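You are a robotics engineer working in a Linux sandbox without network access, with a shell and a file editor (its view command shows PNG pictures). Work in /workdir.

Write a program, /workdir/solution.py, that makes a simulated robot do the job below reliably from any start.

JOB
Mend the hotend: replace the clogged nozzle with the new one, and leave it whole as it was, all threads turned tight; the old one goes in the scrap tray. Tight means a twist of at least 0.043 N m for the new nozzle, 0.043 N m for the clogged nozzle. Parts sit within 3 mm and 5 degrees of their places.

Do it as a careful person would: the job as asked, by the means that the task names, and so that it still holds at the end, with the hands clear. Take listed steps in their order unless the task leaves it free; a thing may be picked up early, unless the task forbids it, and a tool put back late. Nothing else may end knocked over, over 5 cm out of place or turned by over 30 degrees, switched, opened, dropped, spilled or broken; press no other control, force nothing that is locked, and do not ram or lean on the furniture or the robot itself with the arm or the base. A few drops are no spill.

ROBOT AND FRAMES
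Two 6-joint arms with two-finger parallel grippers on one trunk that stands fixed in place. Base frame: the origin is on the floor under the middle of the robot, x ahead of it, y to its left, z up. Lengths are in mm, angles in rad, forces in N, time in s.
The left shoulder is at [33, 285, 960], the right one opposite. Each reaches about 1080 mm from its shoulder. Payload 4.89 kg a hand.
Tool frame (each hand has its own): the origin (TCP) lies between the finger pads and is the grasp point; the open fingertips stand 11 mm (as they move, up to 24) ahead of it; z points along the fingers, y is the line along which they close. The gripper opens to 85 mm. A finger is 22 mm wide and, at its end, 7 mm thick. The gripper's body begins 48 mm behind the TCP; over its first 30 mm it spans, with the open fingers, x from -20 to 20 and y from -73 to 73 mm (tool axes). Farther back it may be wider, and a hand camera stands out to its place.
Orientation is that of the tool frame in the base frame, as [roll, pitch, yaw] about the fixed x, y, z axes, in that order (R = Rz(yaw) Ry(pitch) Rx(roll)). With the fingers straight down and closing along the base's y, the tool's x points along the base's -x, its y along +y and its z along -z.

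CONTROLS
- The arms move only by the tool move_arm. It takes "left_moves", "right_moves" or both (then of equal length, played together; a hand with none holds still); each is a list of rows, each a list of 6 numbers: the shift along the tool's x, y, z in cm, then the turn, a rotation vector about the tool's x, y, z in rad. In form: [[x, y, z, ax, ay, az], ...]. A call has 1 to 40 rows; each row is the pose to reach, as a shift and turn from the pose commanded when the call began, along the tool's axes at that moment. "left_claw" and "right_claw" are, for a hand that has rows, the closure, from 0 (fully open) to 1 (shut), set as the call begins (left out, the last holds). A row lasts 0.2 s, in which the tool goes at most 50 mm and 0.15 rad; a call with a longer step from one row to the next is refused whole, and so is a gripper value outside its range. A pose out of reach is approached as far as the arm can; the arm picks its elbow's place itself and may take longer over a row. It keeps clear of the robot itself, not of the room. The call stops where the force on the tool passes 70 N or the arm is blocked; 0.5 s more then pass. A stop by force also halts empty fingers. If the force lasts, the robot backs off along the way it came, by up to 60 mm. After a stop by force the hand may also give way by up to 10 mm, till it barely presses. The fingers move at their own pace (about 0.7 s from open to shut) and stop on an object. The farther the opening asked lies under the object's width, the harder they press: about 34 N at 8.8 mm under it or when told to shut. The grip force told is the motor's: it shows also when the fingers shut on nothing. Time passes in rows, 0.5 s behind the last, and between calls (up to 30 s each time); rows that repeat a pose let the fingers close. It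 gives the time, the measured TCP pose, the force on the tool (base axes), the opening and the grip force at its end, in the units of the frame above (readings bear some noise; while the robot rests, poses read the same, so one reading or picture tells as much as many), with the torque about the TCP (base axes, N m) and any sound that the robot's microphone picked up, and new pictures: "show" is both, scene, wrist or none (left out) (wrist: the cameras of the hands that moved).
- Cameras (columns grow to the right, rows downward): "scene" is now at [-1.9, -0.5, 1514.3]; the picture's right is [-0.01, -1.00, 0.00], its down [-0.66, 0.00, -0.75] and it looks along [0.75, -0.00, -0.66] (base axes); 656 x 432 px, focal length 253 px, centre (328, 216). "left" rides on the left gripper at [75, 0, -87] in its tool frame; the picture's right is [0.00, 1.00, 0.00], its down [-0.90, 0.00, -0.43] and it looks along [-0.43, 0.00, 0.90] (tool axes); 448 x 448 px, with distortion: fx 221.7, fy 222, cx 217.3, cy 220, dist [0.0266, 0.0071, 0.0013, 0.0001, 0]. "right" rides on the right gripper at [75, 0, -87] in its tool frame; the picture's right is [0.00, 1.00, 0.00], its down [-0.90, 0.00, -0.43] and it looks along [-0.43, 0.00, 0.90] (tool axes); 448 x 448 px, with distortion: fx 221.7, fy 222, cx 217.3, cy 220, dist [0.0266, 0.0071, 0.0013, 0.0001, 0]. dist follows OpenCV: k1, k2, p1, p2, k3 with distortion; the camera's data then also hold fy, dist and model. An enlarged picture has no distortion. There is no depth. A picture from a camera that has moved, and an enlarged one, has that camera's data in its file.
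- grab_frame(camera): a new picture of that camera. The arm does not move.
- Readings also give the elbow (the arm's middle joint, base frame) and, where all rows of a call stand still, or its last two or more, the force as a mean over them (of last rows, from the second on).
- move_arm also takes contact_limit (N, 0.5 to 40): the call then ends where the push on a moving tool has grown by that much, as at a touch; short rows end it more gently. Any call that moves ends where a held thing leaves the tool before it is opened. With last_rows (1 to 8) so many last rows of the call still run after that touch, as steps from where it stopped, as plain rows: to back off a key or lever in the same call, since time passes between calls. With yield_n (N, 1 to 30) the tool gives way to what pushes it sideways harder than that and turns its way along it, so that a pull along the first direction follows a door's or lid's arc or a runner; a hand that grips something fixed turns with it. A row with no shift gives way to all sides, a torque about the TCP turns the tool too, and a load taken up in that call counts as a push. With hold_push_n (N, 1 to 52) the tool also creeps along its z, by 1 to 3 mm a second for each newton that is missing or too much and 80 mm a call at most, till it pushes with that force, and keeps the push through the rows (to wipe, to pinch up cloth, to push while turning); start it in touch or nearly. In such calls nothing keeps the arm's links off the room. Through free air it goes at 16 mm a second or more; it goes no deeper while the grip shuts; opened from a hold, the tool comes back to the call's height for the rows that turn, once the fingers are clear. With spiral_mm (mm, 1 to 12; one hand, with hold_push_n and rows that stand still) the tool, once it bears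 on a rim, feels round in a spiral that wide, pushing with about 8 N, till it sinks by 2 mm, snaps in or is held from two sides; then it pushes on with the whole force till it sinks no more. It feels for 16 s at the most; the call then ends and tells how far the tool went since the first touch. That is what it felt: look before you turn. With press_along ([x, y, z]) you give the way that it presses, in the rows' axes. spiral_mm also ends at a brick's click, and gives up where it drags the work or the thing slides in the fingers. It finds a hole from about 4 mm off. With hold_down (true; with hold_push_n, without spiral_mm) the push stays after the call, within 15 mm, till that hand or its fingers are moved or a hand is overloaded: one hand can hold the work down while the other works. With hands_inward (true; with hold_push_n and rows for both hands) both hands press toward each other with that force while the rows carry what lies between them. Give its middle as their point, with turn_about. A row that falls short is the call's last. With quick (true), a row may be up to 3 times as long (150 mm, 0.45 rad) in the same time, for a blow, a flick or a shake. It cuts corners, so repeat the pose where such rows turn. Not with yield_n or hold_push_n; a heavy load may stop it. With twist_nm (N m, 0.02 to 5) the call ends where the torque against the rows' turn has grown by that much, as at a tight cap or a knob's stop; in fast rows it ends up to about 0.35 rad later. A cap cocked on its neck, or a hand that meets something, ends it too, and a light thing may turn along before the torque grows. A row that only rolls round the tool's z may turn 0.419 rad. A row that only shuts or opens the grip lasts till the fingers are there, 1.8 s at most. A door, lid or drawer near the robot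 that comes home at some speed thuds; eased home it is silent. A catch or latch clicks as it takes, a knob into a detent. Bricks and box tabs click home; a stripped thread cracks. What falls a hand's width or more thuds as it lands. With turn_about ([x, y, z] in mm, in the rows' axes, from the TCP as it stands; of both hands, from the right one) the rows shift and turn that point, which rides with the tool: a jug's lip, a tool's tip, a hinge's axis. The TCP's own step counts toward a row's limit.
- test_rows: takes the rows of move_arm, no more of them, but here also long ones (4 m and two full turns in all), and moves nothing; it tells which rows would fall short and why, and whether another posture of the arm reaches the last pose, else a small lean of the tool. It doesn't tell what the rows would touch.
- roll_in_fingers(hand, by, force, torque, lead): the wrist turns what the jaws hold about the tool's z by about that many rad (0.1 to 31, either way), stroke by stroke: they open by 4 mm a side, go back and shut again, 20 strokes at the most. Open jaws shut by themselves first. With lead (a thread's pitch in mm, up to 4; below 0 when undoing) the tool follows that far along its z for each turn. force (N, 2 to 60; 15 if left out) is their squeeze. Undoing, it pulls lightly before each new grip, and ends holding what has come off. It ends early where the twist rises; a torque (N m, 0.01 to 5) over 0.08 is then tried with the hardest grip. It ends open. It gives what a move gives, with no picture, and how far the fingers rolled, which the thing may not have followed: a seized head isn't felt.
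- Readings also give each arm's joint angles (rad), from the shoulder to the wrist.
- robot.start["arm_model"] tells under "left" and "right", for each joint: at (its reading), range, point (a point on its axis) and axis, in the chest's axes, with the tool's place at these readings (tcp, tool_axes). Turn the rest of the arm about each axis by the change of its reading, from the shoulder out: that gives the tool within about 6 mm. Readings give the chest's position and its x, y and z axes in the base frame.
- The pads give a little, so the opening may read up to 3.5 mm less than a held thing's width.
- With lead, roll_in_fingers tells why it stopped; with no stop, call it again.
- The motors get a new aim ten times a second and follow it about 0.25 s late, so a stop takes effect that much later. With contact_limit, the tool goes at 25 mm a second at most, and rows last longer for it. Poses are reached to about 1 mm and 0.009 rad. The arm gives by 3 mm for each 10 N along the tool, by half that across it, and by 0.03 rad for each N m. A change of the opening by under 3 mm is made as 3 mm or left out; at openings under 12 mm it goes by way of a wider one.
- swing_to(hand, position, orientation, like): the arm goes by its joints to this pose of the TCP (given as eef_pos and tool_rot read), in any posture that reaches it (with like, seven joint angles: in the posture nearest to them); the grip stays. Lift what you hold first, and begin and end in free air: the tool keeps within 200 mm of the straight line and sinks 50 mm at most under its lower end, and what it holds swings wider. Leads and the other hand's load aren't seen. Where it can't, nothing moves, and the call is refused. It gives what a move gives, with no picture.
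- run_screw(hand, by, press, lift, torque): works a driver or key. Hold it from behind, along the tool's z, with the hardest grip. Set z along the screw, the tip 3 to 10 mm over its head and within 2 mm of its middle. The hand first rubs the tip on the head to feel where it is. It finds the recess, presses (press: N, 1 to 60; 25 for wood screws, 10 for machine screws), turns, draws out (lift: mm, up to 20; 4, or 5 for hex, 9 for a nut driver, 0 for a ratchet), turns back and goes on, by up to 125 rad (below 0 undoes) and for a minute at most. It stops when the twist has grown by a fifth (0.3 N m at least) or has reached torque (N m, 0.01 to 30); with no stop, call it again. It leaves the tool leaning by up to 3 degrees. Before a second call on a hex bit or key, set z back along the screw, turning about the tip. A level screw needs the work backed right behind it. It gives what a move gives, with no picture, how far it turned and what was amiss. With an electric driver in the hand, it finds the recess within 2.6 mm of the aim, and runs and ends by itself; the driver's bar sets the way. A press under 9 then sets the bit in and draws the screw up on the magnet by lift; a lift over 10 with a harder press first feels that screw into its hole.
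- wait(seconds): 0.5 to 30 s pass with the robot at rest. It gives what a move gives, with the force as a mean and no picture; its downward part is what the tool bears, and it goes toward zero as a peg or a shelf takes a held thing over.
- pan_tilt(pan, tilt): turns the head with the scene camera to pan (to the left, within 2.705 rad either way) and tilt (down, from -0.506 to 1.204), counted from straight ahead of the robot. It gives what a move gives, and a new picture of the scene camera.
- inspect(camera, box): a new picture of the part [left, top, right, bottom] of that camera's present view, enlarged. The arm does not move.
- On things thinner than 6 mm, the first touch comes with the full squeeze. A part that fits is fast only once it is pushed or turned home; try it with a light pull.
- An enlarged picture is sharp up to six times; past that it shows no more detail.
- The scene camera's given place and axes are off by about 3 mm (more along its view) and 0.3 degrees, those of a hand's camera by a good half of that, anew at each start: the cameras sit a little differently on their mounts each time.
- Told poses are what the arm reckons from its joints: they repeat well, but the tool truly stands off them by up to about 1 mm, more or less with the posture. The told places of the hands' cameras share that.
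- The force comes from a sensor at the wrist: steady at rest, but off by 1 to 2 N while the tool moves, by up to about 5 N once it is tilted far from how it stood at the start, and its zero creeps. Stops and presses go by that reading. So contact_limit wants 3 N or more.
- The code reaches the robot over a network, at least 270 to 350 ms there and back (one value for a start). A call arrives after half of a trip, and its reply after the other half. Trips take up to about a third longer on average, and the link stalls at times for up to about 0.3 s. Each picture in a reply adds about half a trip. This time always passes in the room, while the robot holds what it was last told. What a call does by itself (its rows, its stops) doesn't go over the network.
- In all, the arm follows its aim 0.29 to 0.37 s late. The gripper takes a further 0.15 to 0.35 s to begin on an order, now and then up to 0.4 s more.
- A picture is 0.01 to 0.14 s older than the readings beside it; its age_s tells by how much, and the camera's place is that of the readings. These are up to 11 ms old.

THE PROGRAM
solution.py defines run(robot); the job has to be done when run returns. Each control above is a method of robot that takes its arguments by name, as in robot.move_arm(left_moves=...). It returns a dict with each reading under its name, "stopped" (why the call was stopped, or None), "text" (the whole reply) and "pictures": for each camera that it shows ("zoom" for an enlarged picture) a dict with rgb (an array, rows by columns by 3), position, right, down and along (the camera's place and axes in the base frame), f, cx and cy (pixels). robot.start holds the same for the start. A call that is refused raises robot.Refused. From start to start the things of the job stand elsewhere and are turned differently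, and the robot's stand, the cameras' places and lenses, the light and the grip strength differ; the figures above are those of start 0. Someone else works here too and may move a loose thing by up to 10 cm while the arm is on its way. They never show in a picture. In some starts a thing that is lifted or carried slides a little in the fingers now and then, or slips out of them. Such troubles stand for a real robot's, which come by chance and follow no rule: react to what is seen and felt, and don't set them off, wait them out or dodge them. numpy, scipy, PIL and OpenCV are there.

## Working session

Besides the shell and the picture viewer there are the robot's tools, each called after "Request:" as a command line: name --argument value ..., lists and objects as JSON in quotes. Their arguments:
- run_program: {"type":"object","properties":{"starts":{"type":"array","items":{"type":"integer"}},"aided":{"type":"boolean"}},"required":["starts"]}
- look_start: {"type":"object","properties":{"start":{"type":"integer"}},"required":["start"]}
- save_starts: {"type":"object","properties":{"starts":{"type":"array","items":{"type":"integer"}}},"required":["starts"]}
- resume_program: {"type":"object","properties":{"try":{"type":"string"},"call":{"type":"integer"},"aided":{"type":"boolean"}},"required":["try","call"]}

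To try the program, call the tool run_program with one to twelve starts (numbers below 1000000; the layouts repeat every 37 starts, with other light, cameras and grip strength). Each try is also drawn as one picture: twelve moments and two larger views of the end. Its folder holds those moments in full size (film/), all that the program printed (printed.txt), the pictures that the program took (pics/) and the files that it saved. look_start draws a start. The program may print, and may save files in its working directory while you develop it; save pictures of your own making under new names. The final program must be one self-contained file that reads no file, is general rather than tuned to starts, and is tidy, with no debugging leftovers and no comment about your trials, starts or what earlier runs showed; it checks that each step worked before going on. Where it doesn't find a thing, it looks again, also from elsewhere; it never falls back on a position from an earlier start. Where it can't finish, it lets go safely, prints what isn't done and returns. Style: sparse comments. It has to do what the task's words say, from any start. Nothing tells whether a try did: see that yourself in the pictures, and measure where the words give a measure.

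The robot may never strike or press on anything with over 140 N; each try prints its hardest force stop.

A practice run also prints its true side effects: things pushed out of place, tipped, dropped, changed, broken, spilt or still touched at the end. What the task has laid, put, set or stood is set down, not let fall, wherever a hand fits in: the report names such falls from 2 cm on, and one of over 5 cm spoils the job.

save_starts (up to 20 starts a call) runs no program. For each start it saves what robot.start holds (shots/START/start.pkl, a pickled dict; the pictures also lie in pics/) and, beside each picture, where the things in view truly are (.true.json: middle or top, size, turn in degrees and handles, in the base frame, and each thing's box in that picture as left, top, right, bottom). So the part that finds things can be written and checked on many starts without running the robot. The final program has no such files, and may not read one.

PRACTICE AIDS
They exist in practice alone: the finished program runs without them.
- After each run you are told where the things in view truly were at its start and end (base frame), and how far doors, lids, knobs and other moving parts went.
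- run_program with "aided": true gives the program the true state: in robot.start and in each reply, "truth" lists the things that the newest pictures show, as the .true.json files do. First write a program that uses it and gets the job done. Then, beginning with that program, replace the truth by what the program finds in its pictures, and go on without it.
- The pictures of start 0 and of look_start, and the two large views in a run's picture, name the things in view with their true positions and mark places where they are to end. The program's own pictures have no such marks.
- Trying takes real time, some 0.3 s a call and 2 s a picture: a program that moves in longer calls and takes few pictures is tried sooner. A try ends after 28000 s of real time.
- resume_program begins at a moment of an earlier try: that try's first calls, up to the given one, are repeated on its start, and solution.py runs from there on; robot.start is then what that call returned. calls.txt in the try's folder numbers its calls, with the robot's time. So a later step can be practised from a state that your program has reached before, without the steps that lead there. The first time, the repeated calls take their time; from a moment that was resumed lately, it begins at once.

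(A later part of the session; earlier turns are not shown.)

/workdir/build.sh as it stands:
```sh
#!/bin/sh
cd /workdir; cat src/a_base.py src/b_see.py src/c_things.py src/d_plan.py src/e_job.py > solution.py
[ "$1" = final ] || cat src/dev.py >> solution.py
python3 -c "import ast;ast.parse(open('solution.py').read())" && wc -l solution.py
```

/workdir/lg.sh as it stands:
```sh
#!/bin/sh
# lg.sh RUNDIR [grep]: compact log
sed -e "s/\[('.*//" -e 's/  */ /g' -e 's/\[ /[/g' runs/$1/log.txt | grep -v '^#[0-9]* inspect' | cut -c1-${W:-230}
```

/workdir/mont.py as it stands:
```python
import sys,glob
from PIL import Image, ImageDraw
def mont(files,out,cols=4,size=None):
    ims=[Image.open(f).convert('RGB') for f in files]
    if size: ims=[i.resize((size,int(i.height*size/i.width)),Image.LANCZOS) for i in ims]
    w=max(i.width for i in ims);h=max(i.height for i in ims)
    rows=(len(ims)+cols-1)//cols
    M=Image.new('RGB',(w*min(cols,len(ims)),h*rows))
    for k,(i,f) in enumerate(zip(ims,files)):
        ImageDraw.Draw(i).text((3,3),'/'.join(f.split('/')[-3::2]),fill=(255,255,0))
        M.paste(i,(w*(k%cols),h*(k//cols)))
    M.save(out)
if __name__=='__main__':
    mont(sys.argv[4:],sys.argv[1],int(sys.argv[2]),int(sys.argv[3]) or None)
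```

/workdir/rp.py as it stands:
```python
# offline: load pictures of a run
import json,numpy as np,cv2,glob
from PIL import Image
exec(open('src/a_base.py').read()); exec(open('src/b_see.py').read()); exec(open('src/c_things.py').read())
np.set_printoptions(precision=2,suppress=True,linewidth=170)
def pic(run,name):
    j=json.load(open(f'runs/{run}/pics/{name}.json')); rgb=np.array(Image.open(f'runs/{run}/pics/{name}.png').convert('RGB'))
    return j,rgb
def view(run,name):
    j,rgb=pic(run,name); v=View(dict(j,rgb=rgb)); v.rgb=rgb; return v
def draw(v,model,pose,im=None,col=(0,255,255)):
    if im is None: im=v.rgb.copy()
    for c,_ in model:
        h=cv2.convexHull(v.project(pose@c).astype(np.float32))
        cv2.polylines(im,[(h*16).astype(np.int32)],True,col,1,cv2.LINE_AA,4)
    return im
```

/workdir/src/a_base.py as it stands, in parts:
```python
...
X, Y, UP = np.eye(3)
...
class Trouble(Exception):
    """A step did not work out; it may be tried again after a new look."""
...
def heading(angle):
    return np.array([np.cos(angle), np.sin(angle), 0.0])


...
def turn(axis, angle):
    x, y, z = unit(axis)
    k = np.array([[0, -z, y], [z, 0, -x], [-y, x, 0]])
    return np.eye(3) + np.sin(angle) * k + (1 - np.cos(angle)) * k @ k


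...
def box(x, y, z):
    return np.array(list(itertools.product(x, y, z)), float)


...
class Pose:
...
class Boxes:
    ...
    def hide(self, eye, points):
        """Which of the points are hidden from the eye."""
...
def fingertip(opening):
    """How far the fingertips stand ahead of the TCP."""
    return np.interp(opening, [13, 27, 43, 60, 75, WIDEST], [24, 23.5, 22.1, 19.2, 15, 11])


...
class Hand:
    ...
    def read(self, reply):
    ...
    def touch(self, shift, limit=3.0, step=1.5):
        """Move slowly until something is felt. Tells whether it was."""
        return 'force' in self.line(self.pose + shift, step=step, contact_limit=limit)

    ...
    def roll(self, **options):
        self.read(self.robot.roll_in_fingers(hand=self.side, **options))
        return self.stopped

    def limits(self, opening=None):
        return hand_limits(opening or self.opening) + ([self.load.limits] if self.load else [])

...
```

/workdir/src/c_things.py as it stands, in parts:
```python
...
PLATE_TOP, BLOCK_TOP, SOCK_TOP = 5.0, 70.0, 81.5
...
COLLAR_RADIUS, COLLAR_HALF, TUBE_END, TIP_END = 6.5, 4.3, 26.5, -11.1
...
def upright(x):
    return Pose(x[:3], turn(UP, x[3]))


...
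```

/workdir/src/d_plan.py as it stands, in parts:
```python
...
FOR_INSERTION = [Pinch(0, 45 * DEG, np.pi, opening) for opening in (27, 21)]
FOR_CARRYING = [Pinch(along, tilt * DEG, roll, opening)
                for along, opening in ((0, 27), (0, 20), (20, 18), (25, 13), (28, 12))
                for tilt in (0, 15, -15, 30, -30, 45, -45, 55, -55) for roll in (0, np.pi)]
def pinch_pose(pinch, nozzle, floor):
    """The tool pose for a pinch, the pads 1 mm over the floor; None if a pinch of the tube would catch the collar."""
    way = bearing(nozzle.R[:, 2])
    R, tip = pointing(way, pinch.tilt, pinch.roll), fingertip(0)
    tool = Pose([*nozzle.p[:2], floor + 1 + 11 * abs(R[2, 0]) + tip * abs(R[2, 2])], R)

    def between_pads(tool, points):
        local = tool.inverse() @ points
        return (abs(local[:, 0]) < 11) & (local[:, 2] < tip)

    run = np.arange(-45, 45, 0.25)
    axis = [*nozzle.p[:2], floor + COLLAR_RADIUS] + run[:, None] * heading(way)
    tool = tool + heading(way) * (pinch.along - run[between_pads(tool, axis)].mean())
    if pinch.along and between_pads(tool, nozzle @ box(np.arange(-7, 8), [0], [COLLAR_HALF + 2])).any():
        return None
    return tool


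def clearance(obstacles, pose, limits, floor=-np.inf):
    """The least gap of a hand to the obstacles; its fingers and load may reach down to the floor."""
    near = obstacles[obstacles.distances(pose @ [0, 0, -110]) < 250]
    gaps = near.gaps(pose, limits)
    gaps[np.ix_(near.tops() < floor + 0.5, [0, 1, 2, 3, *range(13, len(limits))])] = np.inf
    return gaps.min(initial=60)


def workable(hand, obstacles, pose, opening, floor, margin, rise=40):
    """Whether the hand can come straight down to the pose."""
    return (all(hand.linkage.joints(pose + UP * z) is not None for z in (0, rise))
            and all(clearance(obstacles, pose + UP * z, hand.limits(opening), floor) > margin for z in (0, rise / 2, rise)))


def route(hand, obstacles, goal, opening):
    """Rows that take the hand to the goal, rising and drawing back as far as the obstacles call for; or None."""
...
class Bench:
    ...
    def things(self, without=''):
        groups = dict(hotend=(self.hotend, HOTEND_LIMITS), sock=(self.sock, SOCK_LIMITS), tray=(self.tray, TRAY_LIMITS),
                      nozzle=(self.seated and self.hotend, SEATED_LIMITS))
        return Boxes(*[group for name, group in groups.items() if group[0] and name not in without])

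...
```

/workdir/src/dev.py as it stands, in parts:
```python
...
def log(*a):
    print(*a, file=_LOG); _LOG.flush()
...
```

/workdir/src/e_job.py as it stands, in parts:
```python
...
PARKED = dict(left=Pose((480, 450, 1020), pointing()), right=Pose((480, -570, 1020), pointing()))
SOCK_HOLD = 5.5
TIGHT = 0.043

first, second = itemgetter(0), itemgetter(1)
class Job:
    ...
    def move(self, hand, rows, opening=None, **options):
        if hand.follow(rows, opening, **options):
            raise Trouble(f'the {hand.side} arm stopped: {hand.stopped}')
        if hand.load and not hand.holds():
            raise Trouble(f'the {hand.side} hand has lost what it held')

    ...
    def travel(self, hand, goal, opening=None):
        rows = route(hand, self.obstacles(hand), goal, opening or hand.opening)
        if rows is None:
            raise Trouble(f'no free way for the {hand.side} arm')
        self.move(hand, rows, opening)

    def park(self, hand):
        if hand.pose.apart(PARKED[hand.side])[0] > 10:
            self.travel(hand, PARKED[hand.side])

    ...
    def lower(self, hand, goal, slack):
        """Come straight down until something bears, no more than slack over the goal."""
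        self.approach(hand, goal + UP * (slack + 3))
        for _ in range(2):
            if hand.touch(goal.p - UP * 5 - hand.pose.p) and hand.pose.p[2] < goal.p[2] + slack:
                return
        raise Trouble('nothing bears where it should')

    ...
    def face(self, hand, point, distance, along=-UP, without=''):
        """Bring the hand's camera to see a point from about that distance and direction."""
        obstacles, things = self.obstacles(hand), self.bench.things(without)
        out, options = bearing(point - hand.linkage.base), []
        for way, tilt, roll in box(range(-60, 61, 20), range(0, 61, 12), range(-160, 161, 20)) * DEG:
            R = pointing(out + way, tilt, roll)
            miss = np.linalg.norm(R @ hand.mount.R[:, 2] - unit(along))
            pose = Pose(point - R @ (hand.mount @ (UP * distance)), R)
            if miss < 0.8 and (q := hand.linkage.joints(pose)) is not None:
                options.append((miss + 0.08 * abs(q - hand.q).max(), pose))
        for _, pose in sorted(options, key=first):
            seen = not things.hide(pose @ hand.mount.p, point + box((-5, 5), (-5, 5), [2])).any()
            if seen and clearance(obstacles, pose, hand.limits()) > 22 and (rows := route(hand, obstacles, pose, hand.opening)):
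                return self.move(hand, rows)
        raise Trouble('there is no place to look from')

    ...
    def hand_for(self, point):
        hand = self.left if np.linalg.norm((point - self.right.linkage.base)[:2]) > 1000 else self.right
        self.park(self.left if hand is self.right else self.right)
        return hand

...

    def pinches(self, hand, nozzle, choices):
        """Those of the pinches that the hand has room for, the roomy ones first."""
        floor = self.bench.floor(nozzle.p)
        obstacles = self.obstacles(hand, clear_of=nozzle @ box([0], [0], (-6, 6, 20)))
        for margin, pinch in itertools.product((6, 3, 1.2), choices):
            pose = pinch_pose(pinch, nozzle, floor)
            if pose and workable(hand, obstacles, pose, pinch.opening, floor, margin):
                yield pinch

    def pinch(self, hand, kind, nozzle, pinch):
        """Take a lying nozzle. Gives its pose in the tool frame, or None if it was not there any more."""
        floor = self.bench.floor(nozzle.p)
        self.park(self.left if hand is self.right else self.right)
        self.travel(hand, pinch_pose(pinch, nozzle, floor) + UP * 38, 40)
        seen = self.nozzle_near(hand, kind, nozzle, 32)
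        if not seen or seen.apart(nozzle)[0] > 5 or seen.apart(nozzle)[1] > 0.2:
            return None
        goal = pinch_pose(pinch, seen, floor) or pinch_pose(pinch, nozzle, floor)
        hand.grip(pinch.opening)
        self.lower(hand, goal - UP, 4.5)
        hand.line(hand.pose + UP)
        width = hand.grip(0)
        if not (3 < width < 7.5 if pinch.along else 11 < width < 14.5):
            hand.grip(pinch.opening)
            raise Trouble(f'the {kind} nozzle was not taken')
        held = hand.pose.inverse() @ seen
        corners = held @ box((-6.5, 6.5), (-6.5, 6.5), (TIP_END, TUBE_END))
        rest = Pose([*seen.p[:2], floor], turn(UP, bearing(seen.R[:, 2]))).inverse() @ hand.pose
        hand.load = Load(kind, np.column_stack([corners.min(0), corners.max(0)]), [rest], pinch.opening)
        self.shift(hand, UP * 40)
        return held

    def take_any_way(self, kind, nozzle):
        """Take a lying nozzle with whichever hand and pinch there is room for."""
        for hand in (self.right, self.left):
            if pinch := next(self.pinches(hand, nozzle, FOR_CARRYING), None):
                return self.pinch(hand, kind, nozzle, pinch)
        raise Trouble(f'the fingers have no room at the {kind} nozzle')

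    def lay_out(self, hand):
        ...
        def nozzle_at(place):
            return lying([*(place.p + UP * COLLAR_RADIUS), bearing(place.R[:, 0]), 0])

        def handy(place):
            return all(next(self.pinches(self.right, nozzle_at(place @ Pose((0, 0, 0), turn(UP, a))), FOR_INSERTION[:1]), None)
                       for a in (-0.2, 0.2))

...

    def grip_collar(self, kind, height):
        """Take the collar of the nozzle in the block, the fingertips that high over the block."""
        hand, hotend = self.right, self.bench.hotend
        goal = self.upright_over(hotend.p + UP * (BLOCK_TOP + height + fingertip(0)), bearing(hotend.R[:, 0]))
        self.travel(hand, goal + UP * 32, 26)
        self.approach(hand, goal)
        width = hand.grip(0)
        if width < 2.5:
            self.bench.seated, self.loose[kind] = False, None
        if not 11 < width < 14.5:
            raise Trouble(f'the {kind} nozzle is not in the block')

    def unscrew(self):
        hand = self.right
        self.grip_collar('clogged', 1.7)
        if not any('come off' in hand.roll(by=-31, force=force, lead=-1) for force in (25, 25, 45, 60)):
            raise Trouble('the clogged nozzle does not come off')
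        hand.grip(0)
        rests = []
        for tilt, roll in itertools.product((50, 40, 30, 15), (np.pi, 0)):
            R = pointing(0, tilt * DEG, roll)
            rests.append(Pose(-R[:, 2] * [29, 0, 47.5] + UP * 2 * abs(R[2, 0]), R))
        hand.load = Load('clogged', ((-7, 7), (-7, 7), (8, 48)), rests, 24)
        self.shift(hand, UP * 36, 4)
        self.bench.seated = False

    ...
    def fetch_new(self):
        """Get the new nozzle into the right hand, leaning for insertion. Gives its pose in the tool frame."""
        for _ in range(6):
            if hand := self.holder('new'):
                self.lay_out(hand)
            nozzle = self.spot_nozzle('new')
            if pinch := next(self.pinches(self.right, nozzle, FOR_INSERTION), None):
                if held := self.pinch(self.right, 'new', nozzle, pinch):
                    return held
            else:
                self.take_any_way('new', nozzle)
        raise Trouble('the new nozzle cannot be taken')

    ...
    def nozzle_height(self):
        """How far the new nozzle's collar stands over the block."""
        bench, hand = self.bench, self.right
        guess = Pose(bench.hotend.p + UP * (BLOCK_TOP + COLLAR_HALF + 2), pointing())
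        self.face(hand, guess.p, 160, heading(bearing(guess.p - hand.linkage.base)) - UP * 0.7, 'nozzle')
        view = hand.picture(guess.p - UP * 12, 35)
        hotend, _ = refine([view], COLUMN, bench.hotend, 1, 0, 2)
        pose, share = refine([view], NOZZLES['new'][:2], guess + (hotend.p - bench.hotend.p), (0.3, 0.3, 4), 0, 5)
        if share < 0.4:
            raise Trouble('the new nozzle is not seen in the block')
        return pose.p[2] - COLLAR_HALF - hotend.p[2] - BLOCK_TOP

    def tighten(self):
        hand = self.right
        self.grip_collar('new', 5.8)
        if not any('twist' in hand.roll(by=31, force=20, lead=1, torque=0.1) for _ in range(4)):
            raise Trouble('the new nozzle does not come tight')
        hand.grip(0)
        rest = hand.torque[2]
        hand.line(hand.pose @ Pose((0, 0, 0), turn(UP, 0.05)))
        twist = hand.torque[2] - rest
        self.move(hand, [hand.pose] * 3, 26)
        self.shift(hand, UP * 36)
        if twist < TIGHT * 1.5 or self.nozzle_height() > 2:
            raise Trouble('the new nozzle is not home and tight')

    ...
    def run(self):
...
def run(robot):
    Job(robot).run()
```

```bash
cd /workdir; W=220 ./lg.sh 019_start0 | sed -n '/tighten/,$p' | cut -c1-210; echo; W=220 ./lg.sh 019_start1 | grep -E "tighten|TROUBLE" | head -24 | cut -c1-230
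```

```text
#86 354 R travel<grip_collar<tighten [821.9 -52.8 872.3] F [-0.4 0.2 0.1] tz 0.0 o 26.9 0.1 
#87 356 R approach<grip_collar<tighten [823.2 -52.8 839.3] F [-0.2 0.3 -0.2] tz 0.02 o 26.9 0.1 
#88 359 R grip<grip_collar<tighten [823.2 -52.3 839.7] F [0.1 3. -0.3] tz 0.02 o 12.8 33.9 
#89 422 R roll<tighten<fit_new [822.6 -52.1 837.2] F [-0.4 -0.1 -0.1] tz 0.01 o 19.5 0.0 ['fingers rolled: 18.151', 'strokes: 7'] 
#90 469 R roll<tighten<fit_new [823.3 -51.6 836.2] F [-1.1 -0.2 -0.1] tz 0.01 o 19.5 0.1 ['fingers rolled: 7.173', 'strokes: 5', 'stopped: the twist at the wrist rose to the torque asked for'] 
#91 471 R grip<tighten<fit_new [823.3 -51.6 836.2] F [-0.9 0. -0.2] tz -0.03 o 12.8 33.5 
#92 472 R tighten<fit_new<attempt [823.3 -51.6 836.2] F [-0.2 0. 0.1] tz 0.11 o 12.8 33.7 
#93 474 R tighten<fit_new<attempt [823.3 -51.6 836.2] F [-0.3 0.1 -0.1] tz 0.02 o 25.6 0.1 
#94 476 R shift<tighten<fit_new [823.6 -51.5 872.2] F [-0.4 -0.2 -0.5] tz 0.0 o 25.6 0.0 
!! TROUBLE ('there is no place to look from',) face<nozzle_height<tighten<fit_new
#95 wait recover<attempt 
#96 482 R recover<attempt [823.5 -51.5 912.1] F [-0.4 -0.2 -0.8] tz 0.01 o 25.6 0.1 
#97 485 R travel<grip_collar<tighten [822.6 -52.5 871.7] F [-0.2 -0.2 0.7] tz 0.02 o 25.6 0.0 
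#98 488 R approach<grip_collar<tighten [822.4 -52.4 840.3] F [-0.1 -0.3 0.6] tz 0.04 o 25.6 0.1 
#99 490 R grip<grip_collar<tighten [822.4 -52.1 843.2] F [-1.1 2.2 5.8] tz 0.01 o 6.3 32.0 
!! TROUBLE ('the new nozzle is not in the block',) grip_collar<tighten<fit_new<attempt
#100 wait recover<attempt 
#101 495 R grip<recover<attempt [822.4 -52.1 843.2] F [-0.4 0.1 0.7] tz 0.01 o 18.1 0.0 
#102 498 R recover<attempt [822.4 -52.9 880.6] F [-0.2 -0.1 0.5] tz 0.0 o 18.1 0.1 
#103 504 R travel<park<survey [477.7 -568.1 1021.8] F [0.3 0. 0.1] tz 0.02 o 18.1 0.0 
#104 grab_frame scene scene_views<survey<attempt 
#106 509 L face<overview<survey [800.9 79.6 978. ] F [0.8 0.1 0.3] tz 0.0 o 85.3 0.1 
#108 515 L travel<park<survey [479.8 449.1 1021.5] F [1.5 -0.1 -0.1] tz 0.01 o 85.3 0.1 
#109 520 R face<overview<survey [821.1 -177.9 984.3] F [-0.2 0. 0.7] tz 0.0 o 18.1 0.1 
 fit find_tray<chart [105, 107, 110] [943.4 -157.1 740.2] moved [-1.3 0.5 -0. ] turn 1.5 share 0.81
#111 526 R travel<grip_collar<tighten [822.7 -52.4 872.7] F [0.3 -0.4 0.5] tz 0.01 o 26.0 0.0 
#112 529 R approach<grip_collar<tighten [822.9 -52.5 839.5] F [-0.2 0.2 0.7] tz 0.02 o 26.0 0.1 
#113 531 R grip<grip_collar<tighten [822.9 -52.2 839.6] F [-0.3 1.6 1.1] tz 0.01 o 12.8 33.5 
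#114 544 R roll<tighten<fit_new [822.8 -52.1 839.6] F [0.5 0.1 1. ] tz 0.02 o 19.5 0.0 ['fingers rolled: 0.017', 'strokes: 2', 'stopped: the twist at the wrist rose to the torque asked for'] 
#115 546 R grip<tighten<fit_new [822.8 -52.1 839.6] F [0.3 0.1 0.8] tz -0.01 o 12.8 33.5 
#116 547 R tighten<fit_new<attempt [822.8 -52.1 839.6] F [0.6 0. 0.7] tz 0.17 o 12.8 34.1 
#117 549 R tighten<fit_new<attempt [822.8 -52. 839.6] F [0.4 -0.1 0.7] tz 0.02 o 25.6 0.0 
#118 551 R shift<tighten<fit_new [822.9 -51.9 875.4] F [0.2 -0.1 0.2] tz 0.0 o 25.6 0.0 
!! TROUBLE ('there is no place to look from',) face<nozzle_height<tighten<fit_new
#119 wait recover<attempt 
#120 556 R travel<grip_collar<tighten [822.5 -52.9 872.3] F [0.5 -0.3 0.3] tz 0.02 o 25.6 0.0 
#121 559 R approach<grip_collar<tighten [822.6 -52.8 840.1] F [0.2 -0.6 0.5] tz 0.03 o 25.6 0.2 
#122 562 R grip<grip_collar<tighten [822.6 -52.2 839.9] F [-0.2 2.1 0.2] tz 0.02 o 12.8 33.7 
#123 574 R roll<tighten<fit_new [822.5 -52. 840. ] F [0.3 -0.1 0.6] tz 0.02 o 19.5 0.0 ['fingers rolled: 0.122', 'strokes: 2', 'stopped: the twist at the wrist rose to the torque asked for'] 
#124 576 R grip<tighten<fit_new [822.4 -52. 839.9] F [0. -0.2 0.5] tz -0.03 o 12.8 33.9 
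#125 577 R tighten<fit_new<attempt [822.4 -52. 839.9] F [0.4 -0.3 0.3] tz 0.18 o 12.8 33.4 
#126 580 R tighten<fit_new<attempt [822.4 -52. 839.9] F [0.5 0. 0.2] tz 0.02 o 26.5 0.0 
#127 582 R shift<tighten<fit_new [822.2 -51.8 875.9] F [-0.2 0.1 0.3] tz 0.01 o 26.5 0.0 
#128 589 R face<nozzle_height<tighten [790.5 -85.4 850.6] F [1.1 0.7 0.4] tz -0.03 o 26.5 0.1 
 fit nozzle_height<tighten [129] [822.6 -53. 739.3] moved [-0.1 -0.4 -0.8] turn 0.0 share 0.76
 fit nozzle_height<tighten [129] [822.6 -53.1 814.6] moved [0. -0.1 -1.1] turn 0.0 share 0.55
#130 595 R travel<spot_sock<lift_sock [723.6 -168.2 808.2] F [-0.3 -0.8 0.6] tz 0.01 o 45.1 0.0 
 fit sock_candidates<sock_near [131] [723.7 -169.6 760.5] moved [0.1 0.1 -0.1] turn 0.1 share 1.0
#132 599 R approach<lift_sock<put_sock_on [723.9 -170.3 766.2] F [-0.1 0.2 0.1] tz 0.02 o 45.1 0.1 
#133 601 R grip<lift_sock<put_sock_on [724.1 -169.2 766.4] F [0.1 0.2 0.6] tz 0.02 o 20.4 5.0 
#134 604 R shift<lift_sock<put_sock_on [724.6 -169.4 801.5] F [0. -0.1 -0.3] tz -0.01 o 20.4 4.2 
#135 608 R travel<push_sock_on<put_sock_on [822.7 -53.1 869.1] F [0.7 -0.3 0.3] tz 0.02 o 20.4 4.7 
 fit sock_in_hand<push_sock_on [136] [821.8 -54.4 863.8] moved [-0.9 -1.3 0.2] turn 0.9 share 0.87
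#137 611 R approach<push_sock_on<put_sock_on [824.1 -53.2 857. ] F [0.4 0.1 0.4] tz 0.02 o 20.4 4.3 
#138 615 R touch<push_sock_on<put_sock_on [823.9 -52.8 835.8] F [-0.1 0.7 1.4] tz 0.02 o 26.9 19.6 ['TOUCH'] 
#139 618 R push_sock_on<put_sock_on<attempt [824.6 -52. 827.1] F [0. 0.5 1.9] tz 0.04 o 26.9 19.9 ['the right tool went since the first touch: [0.4, 0.4, -7.9]', 'heard: snap', 'stopped in row 12 (right hand): 
#140 620 R let_go<push_sock_on<put_sock_on [824.6 -51.9 827.2] F [0. -0.1 0.7] tz 0.02 o 45.1 0.0 
#141 623 R shift<push_sock_on<put_sock_on [825.1 -52. 870.3] F [0.1 0.2 0.7] tz -0.01 o 45.1 0.1 
#142 624 R travel<sock_on_hotend<put_sock_on [822.9 -53. 877.5] F [0.2 -0.3 -0.2] tz 0.0 o 45.1 0.2 
 fit sock_on_hotend<put_sock_on [143] [822.7 -52.9 821.4] moved [0. -0.3 -0.2] turn 0.6 share 1.0
 fit sock_on_hotend<put_sock_on [143] [822.6 -52.9 821.6] moved [-0.1 -0.3 -5. ] turn 0.5 share 1.0
 fit sock_on_hotend<put_sock_on [143] [822.4 -52.9 821.9] moved [-0.3 -0.3 -9.8] turn 0.4 share 1.0
#144 631 R travel<measure_sock<put_sock_on [822.2 -52.1 869.2] F [0.1 -0.1 0.4] tz 0.01 o 85.3 0.0 
 fit measure_sock<put_sock_on [145] [822.6 -51.7 821. ] moved [-0.1 0.9 -0.7] turn 0.1 share 1.0
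#146 640 R travel<measure_sock<put_sock_on [822.6 -51.8 869.1] F [0.1 0.3 -0.1] tz 0.01 o 85.3 0.0 
 fit measure_sock<put_sock_on [145, 147] [822.7 -52.2 821.9] moved [0.1 -0.4 1. ] turn 0.4 share 0.93
#148 646 R travel<measure_sock<put_sock_on [823.2 -52.3 870.3] F [0.5 0. 0.2] tz 0.01 o 85.3 0.1 
 fit measure_sock<put_sock_on [145, 147, 149] [822.7 -52.5 821.7] moved [0. -0.3 -0.3] turn 0.6 share 0.88
#150 652 R travel<park<free_hands [479. -569.9 1020.3] F [0.5 0.3 0.4] tz 0.0 o 85.3 0.1 

#92 380 R travel<grip_collar<tighten [823.1 -153.4 872.7] F [-0.3 -0.3 0.1] tz -0.01 o 26.4 0.0 
#93 382 R approach<grip_collar<tighten [823.6 -152.2 840.2] F [1.8 1.2 0.5] tz -0.01 o 26.4 0.2 
#94 385 R grip<grip_collar<tighten [823.6 -152.3 840.3] F [1.6 0.8 0.6] tz 0.0 o 12.8 39.6 
#95 452 R roll<tighten<fit_new [822.6 -152.8 839. ] F [-0.3 1.1 0.2] tz -0.01 o 19.1 0.1 ['fingers rolled: 18.151', 'strokes: 7'] 
#96 499 R roll<tighten<fit_new [823.4 -152.5 838.3] F [0.8 1.2 0. ] tz -0.01 o 19.7 0.1 ['fingers rolled: 6.72', 'strokes: 5', 'stopped: the twist at the wrist rose to the torque asked for'] 
#97 501 R grip<tighten<fit_new [823.4 -152.5 838.3] F [0.7 1.1 0.1] tz -0.05 o 12.8 39.7 
#98 503 R tighten<fit_new<attempt [823.4 -152.5 838.3] F [0.5 1.3 0.2] tz 0.17 o 12.8 39.8 
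#99 505 R tighten<fit_new<attempt [823.4 -152.5 838.3] F [0.5 1.3 0.1] tz -0.03 o 25.5 0.0 
#100 507 R shift<tighten<fit_new [823.2 -152.5 874.8] F [0.8 0.5 -0.3] tz -0.02 o 25.5 0.0 
!! TROUBLE ('there is no place to look from',) face<nozzle_height<tighten<fit_new
#102 512 R travel<grip_collar<tighten [823.3 -152.4 872.5] F [-0.3 1.3 0.1] tz -0.01 o 25.5 0.1 
#103 516 R approach<grip_collar<tighten [823.4 -152.3 840.1] F [0.4 0.6 0.5] tz 0.0 o 25.5 0.0 
#104 518 R grip<grip_collar<tighten [823.4 -152.2 840.2] F [0.6 0.7 0.4] tz 0.0 o 12.8 39.4 
#105 534 R roll<tighten<fit_new [822.3 -152. 849.1] F [-0.1 1.2 0.4] tz -0.02 o 0.0 31.7 ['fingers rolled: 0.0', 'strokes: 1', 'stopped: the grip shut on nothing'] 
#106 536 R roll<tighten<fit_new [822.5 -152.1 849.1] F [-0.1 1.3 0. ] tz -0.02 o 0.0 32.3 ['fingers rolled: 0.0', 'strokes: 0', 'stopped: the jaws are shut, and hold nothing'] 
#107 539 R roll<tighten<fit_new [822.5 -152.1 849.1] F [0.2 1.2 0.3] tz -0.02 o 0.0 31.8 ['fingers rolled: 0.0', 'strokes: 0', 'stopped: the jaws are shut, and hold nothing'] 
#108 541 R roll<tighten<fit_new [822.5 -152.1 849.1] F [0.2 1.4 0. ] tz -0.02 o 0.0 32.0 ['fingers rolled: 0.0', 'strokes: 0', 'stopped: the jaws are shut, and hold nothing'] 
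!! TROUBLE ('the new nozzle does not come tight',) tighten<fit_new<attempt
#119 575 R travel<grip_collar<tighten [822.8 -152.5 872.2] F [-0.5 0.5 0. ] tz -0.01 o 26.1 0.1 
#120 578 R approach<grip_collar<tighten [823.3 -152.8 840.7] F [0.7 1. 0.1] tz 0.01 o 26.1 0.0 
#121 580 R grip<grip_collar<tighten [823.5 -152.4 843.2] F [-0.4 0.6 5.7] tz -0.01 o 6.4 38.4 
!! TROUBLE ('the new nozzle is not in the block',) grip_collar<tighten<fit_new<attempt
#125 590 R travel<grip_collar<tighten [823.5 -152.9 872.3] F [1. 0.9 0.6] tz 0.0 o 26.1 0.1 
#126 593 R approach<grip_collar<tighten [823.3 -152.8 840.5] F [-0.2 0.9 1.1] tz -0.01 o 26.1 0.1 
```

```bash
cd /workdir && W=220 ./lg.sh 019_start13 | sed -n '/lay_in_tray/,$p' | grep -E "fit|TROUBLE" | head -12 | cut -c1-210; ls runs/019_start13/fit* | tr '\n' ' '; R=runs/019_start13; python3 mont.py /tmp/m.png 3 420 $(ls $R/fit_05[0-9].jpg $R/fit_06[0-9].jpg | head -3)
```

```text
 fit find_tray<spot_tray [40] [937.4 81.7 739.9] moved [-0.6 -2.9 -0. ] turn 0.8 share 0.9
 fit lay_in_tray<remove_clogged [43] [936.5 81.1 739.9] moved [-0.9 -0.6 -0. ] turn 0.2 share 0.9
 fit nozzle_near<spot_nozzle [50] [929.2 71.9 750.5] moved [-0.4 1.5 0.2] turn 1.0 share 0.92
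 fit nozzle_near<spot_nozzle [50] [929.2 71.9 750.5] moved [0. 0. 0.2] turn 0.6 share 0.92
 fit nozzle_near<spot_nozzle [53] [780.1 -49.7 746.3] moved [-0.4 -0.3 -0.1] turn 5.5 share 0.96
 fit nozzle_near<spot_nozzle [53] [780.1 -49.7 746.3] moved [0. 0. -0.1] turn 0.7 share 0.96
!! TROUBLE ('the fingers have no room at the new nozzle',) take_any_way<fetch_new<insert<fit_new
 fit nozzle_near<spot_nozzle [56] [780. -49.9 746.3] moved [-0.4 -0.3 -0.1] turn 5.5 share 0.96
 fit nozzle_near<spot_nozzle [56] [780. -49.9 746.3] moved [-0. -0. -0.1] turn 0.7 share 0.96
!! TROUBLE ('the fingers have no room at the new nozzle',) take_any_way<fetch_new<insert<fit_new
 fit find_tray<chart [60, 62, 65] [938. 81.3 739.9] moved [-0.4 -0.8 -0. ] turn 1.1 share 0.9
 fit nozzle_near<spot_nozzle [67] [780. -49.7 746.3] moved [-0.4 -0.3 -0.1] turn 5.5 share 0.96
runs/019_start13/fit_006.jpg runs/019_start13/fit_008.jpg runs/019_start13/fit_009.jpg runs/019_start13/fit_010.jpg runs/019_start13/fit_013.jpg runs/019_start13/fit_014.jpg runs/019_start13/fit_015.jpg runs/019_start13/fit_017.jpg runs/019_start13/fit_019.jpg runs/019_start13/fit_021.jpg runs/019_start13/fit_023.jpg runs/019_start13/fit_040.jpg runs/019_start13/fit_043.jpg runs/019_start13/fit_050.jpg runs/019_start13/fit_053.jpg runs/019_start13/fit_056.jpg runs/019_start13/fit_060.jpg runs/019_start13/fit_062.jpg runs/019_start13/fit_065.jpg runs/019_start13/fit_067.jpg runs/019_start13/fit_070.jpg runs/019_start13/fit_074.jpg runs/019_start13/fit_076.jpg runs/019_start13/fit_079.jpg runs/019_start13/fit_081.jpg runs/019_start13/fit_084.jpg 
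```

View /tmp/m.png

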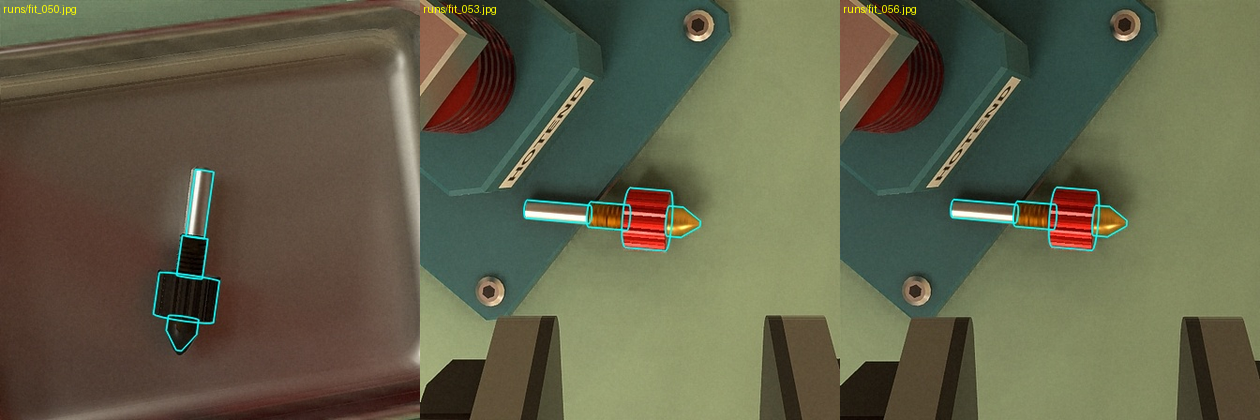

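```bash
cd /workdir && cat > ed.py <<'EOF'
class Ed:
    def __init__(s,name): s.f='/workdir/src/'+name; s.s=open(s.f).read()
    def sub(s,a,b,n=1):
        assert s.s.count(a)==n,(s.s.count(a),a)
        s.s=s.s.replace(a,b); return s
    def between(s,a,b,new):
        i=s.s.index(a); j=s.s.index(b,i) if b else len(s.s)
        s.s=s.s[:i]+new+s.s[j:]; return s
    def __enter__(s): return s
    def __exit__(s,t,*a):
        if t is None: open(s.f,'w').write(s.s)
EOF
python3 - <<'EOF'
from ed import Ed
with Ed('d_plan.py') as e:
    e.sub('''None if a pinch of the tube would catch the collar."""''','''None if they would not catch the right part."""''')
    e.sub('''    axis = [*nozzle.p[:2], floor + COLLAR_RADIUS] + run[:, None] * heading(way)
    tool = tool + heading(way) * (pinch.along - run[between_pads(tool, axis)].mean())
''','''    caught = run[between_pads(tool, [*nozzle.p[:2], max(nozzle.p[2], floor + 1.5)] + run[:, None] * heading(way))]
    if len(caught) < 24:
        return None
    tool = tool + heading(way) * (pinch.along - caught.mean())
''')
with Ed('e_job.py') as e:
    e.sub("SOCK_HOLD = 5.5\n","SOCK_HOLD = 5.5\nCOLLAR_HOLD = 2.8\n")
    e.sub("hand.touch(goal.p - UP * 5 - hand.pose.p)","hand.touch(goal.p - UP * 7 - hand.pose.p)")
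    e.between("        for _, pose in sorted(options, key=first):\n            seen","        raise Trouble('there is no place to look",'''        for farther, (_, pose) in itertools.product((0, 40, 100), sorted(options, key=first)[:150]):
            pose = pose - pose.R @ hand.mount.R[:, 2] * farther
            seen = not things.hide(pose @ hand.mount.p, point + box((-5, 5), (-5, 5), [2])).any()
            if seen and clearance(obstacles, pose, hand.limits()) > 22 and (rows := route(hand, obstacles, pose, hand.opening)):
                return self.move(hand, rows)
''')
    e.between("    def pinches(self","        self.park(self.left if hand is self.right else self.right)\n        self.travel(hand, pinch_pose",'''    def find_pinch(self, hand, nozzle, choices):
        """The first of the pinches that the hand has room for, and the height on which the pads come down; or None."""
        floor, plate = self.bench.floor(nozzle.p), self.bench.level + PLATE_TOP
        obstacles = self.obstacles(hand, clear_of=nozzle @ box([0], [0], (-6, 6, 20)))
        for margin, level in ((6, floor), (3, floor), (6, plate), (3, plate), (1.2, floor), (1.2, plate)):
            for pinch in choices:
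                pose = pinch_pose(pinch, nozzle, level)
                if pose and workable(hand, obstacles, pose, pinch.opening, level, margin):
                    return pinch, level
        return None

    def pinch(self, hand, kind, nozzle, pinch, floor):
        """Take a lying nozzle. Gives its pose in the tool frame, or None if it was not there any more."""
''')
    e.sub("rest = Pose([*seen.p[:2], floor], turn(","rest = Pose([*seen.p[:2], min(floor, self.bench.floor(seen.p))], turn(")
    e.sub('''            if pinch := next(self.pinches(hand, nozzle, FOR_CARRYING), None):
                return self.pinch(hand, kind, nozzle, pinch)''','''            if plan := self.find_pinch(hand, nozzle, FOR_CARRYING):
                return self.pinch(hand, kind, nozzle, *plan)''')
    e.sub('''all(next(self.pinches(self.right, nozzle_at(place @ Pose((0, 0, 0), turn(UP, a))), FOR_INSERTION[:1]), None)
                       for a in (-0.2, 0.2))''','''all(self.find_pinch(self.right, nozzle_at(place @ upright([0, 0, 0, a])), FOR_INSERTION[:1])
                       for a in (-0.2, 0.2))''')
    e.sub('''            if pinch := next(self.pinches(self.right, nozzle, FOR_INSERTION), None):
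                if held := self.pinch(self.right, 'new', nozzle, pinch):''','''            if plan := self.find_pinch(self.right, nozzle, FOR_INSERTION):
                if held := self.pinch(self.right, 'new', nozzle, *plan):''')
    e.sub('''    def grip_collar(self, kind, height):
        """Take the collar of the nozzle in the block, the fingertips that high over the block."""''','''    def grip_collar(self, kind):
        """Take the collar of the nozzle that stands in the block."""''')
    e.sub("(BLOCK_TOP + height + fingertip(0))","(BLOCK_TOP + COLLAR_HOLD + fingertip(0))")
    e.sub("self.grip_collar('clogged', 1.7)","self.grip_collar('clogged')")
    e.sub("self.grip_collar('new', 5.8)","self.grip_collar('new')")
    e.sub('''        if not any('come off' in hand.roll(by=-31, force=force, lead=-1) for force in (25, 25, 45, 60)):
''','''        if 'come off' not in hand.roll(by=-31, force=30, lead=-1):
''')
    e.sub('''        if not any('twist' in hand.roll(by=31, force=20, lead=1, torque=0.1) for _ in range(4)):
''','''        if 'twist' not in hand.roll(by=31, force=20, lead=0.3, torque=0.1):
''')
    e.sub("[29, 0, 47.5]","[30, 0, 48.5]")
    e.sub("(8, 48)), rests","(9, 49)), rests")
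    e.sub("self.face(hand, guess.p, 160,","self.face(hand, guess.p, 180,")
with Ed('a_base.py') as e:
    e.sub('''        self.read(self.robot.roll_in_fingers(hand=self.side, **options))
        return self.stopped
''','''        """Turn what the fingers hold until something ends it. Tells what did."""
        for _ in range(3):
            self.read(self.robot.roll_in_fingers(hand=self.side, **options))
            if self.stopped:
                break
        return self.stopped
''')
EOF
./build.sh
cat > sm.sh <<'EOF'
#!/bin/sh
# sm.sh RUNNO: troubles and notable stops of each start
for d in /workdir/runs/$1_start*; do echo "== $(basename $d) $(tail -1 $d/printed.txt)"; grep -E "TROUBLE|stopped|heard|Error" $d/log.txt | grep -vE "rose to the torque|come off its thread|heard: pop|heard: snap" | sed -e 's/  */ /g' | cut -c1-${W:-260} | head -${N:-12}; done
EOF
chmod +x sm.sh
```

```text
1433 solution.py
```

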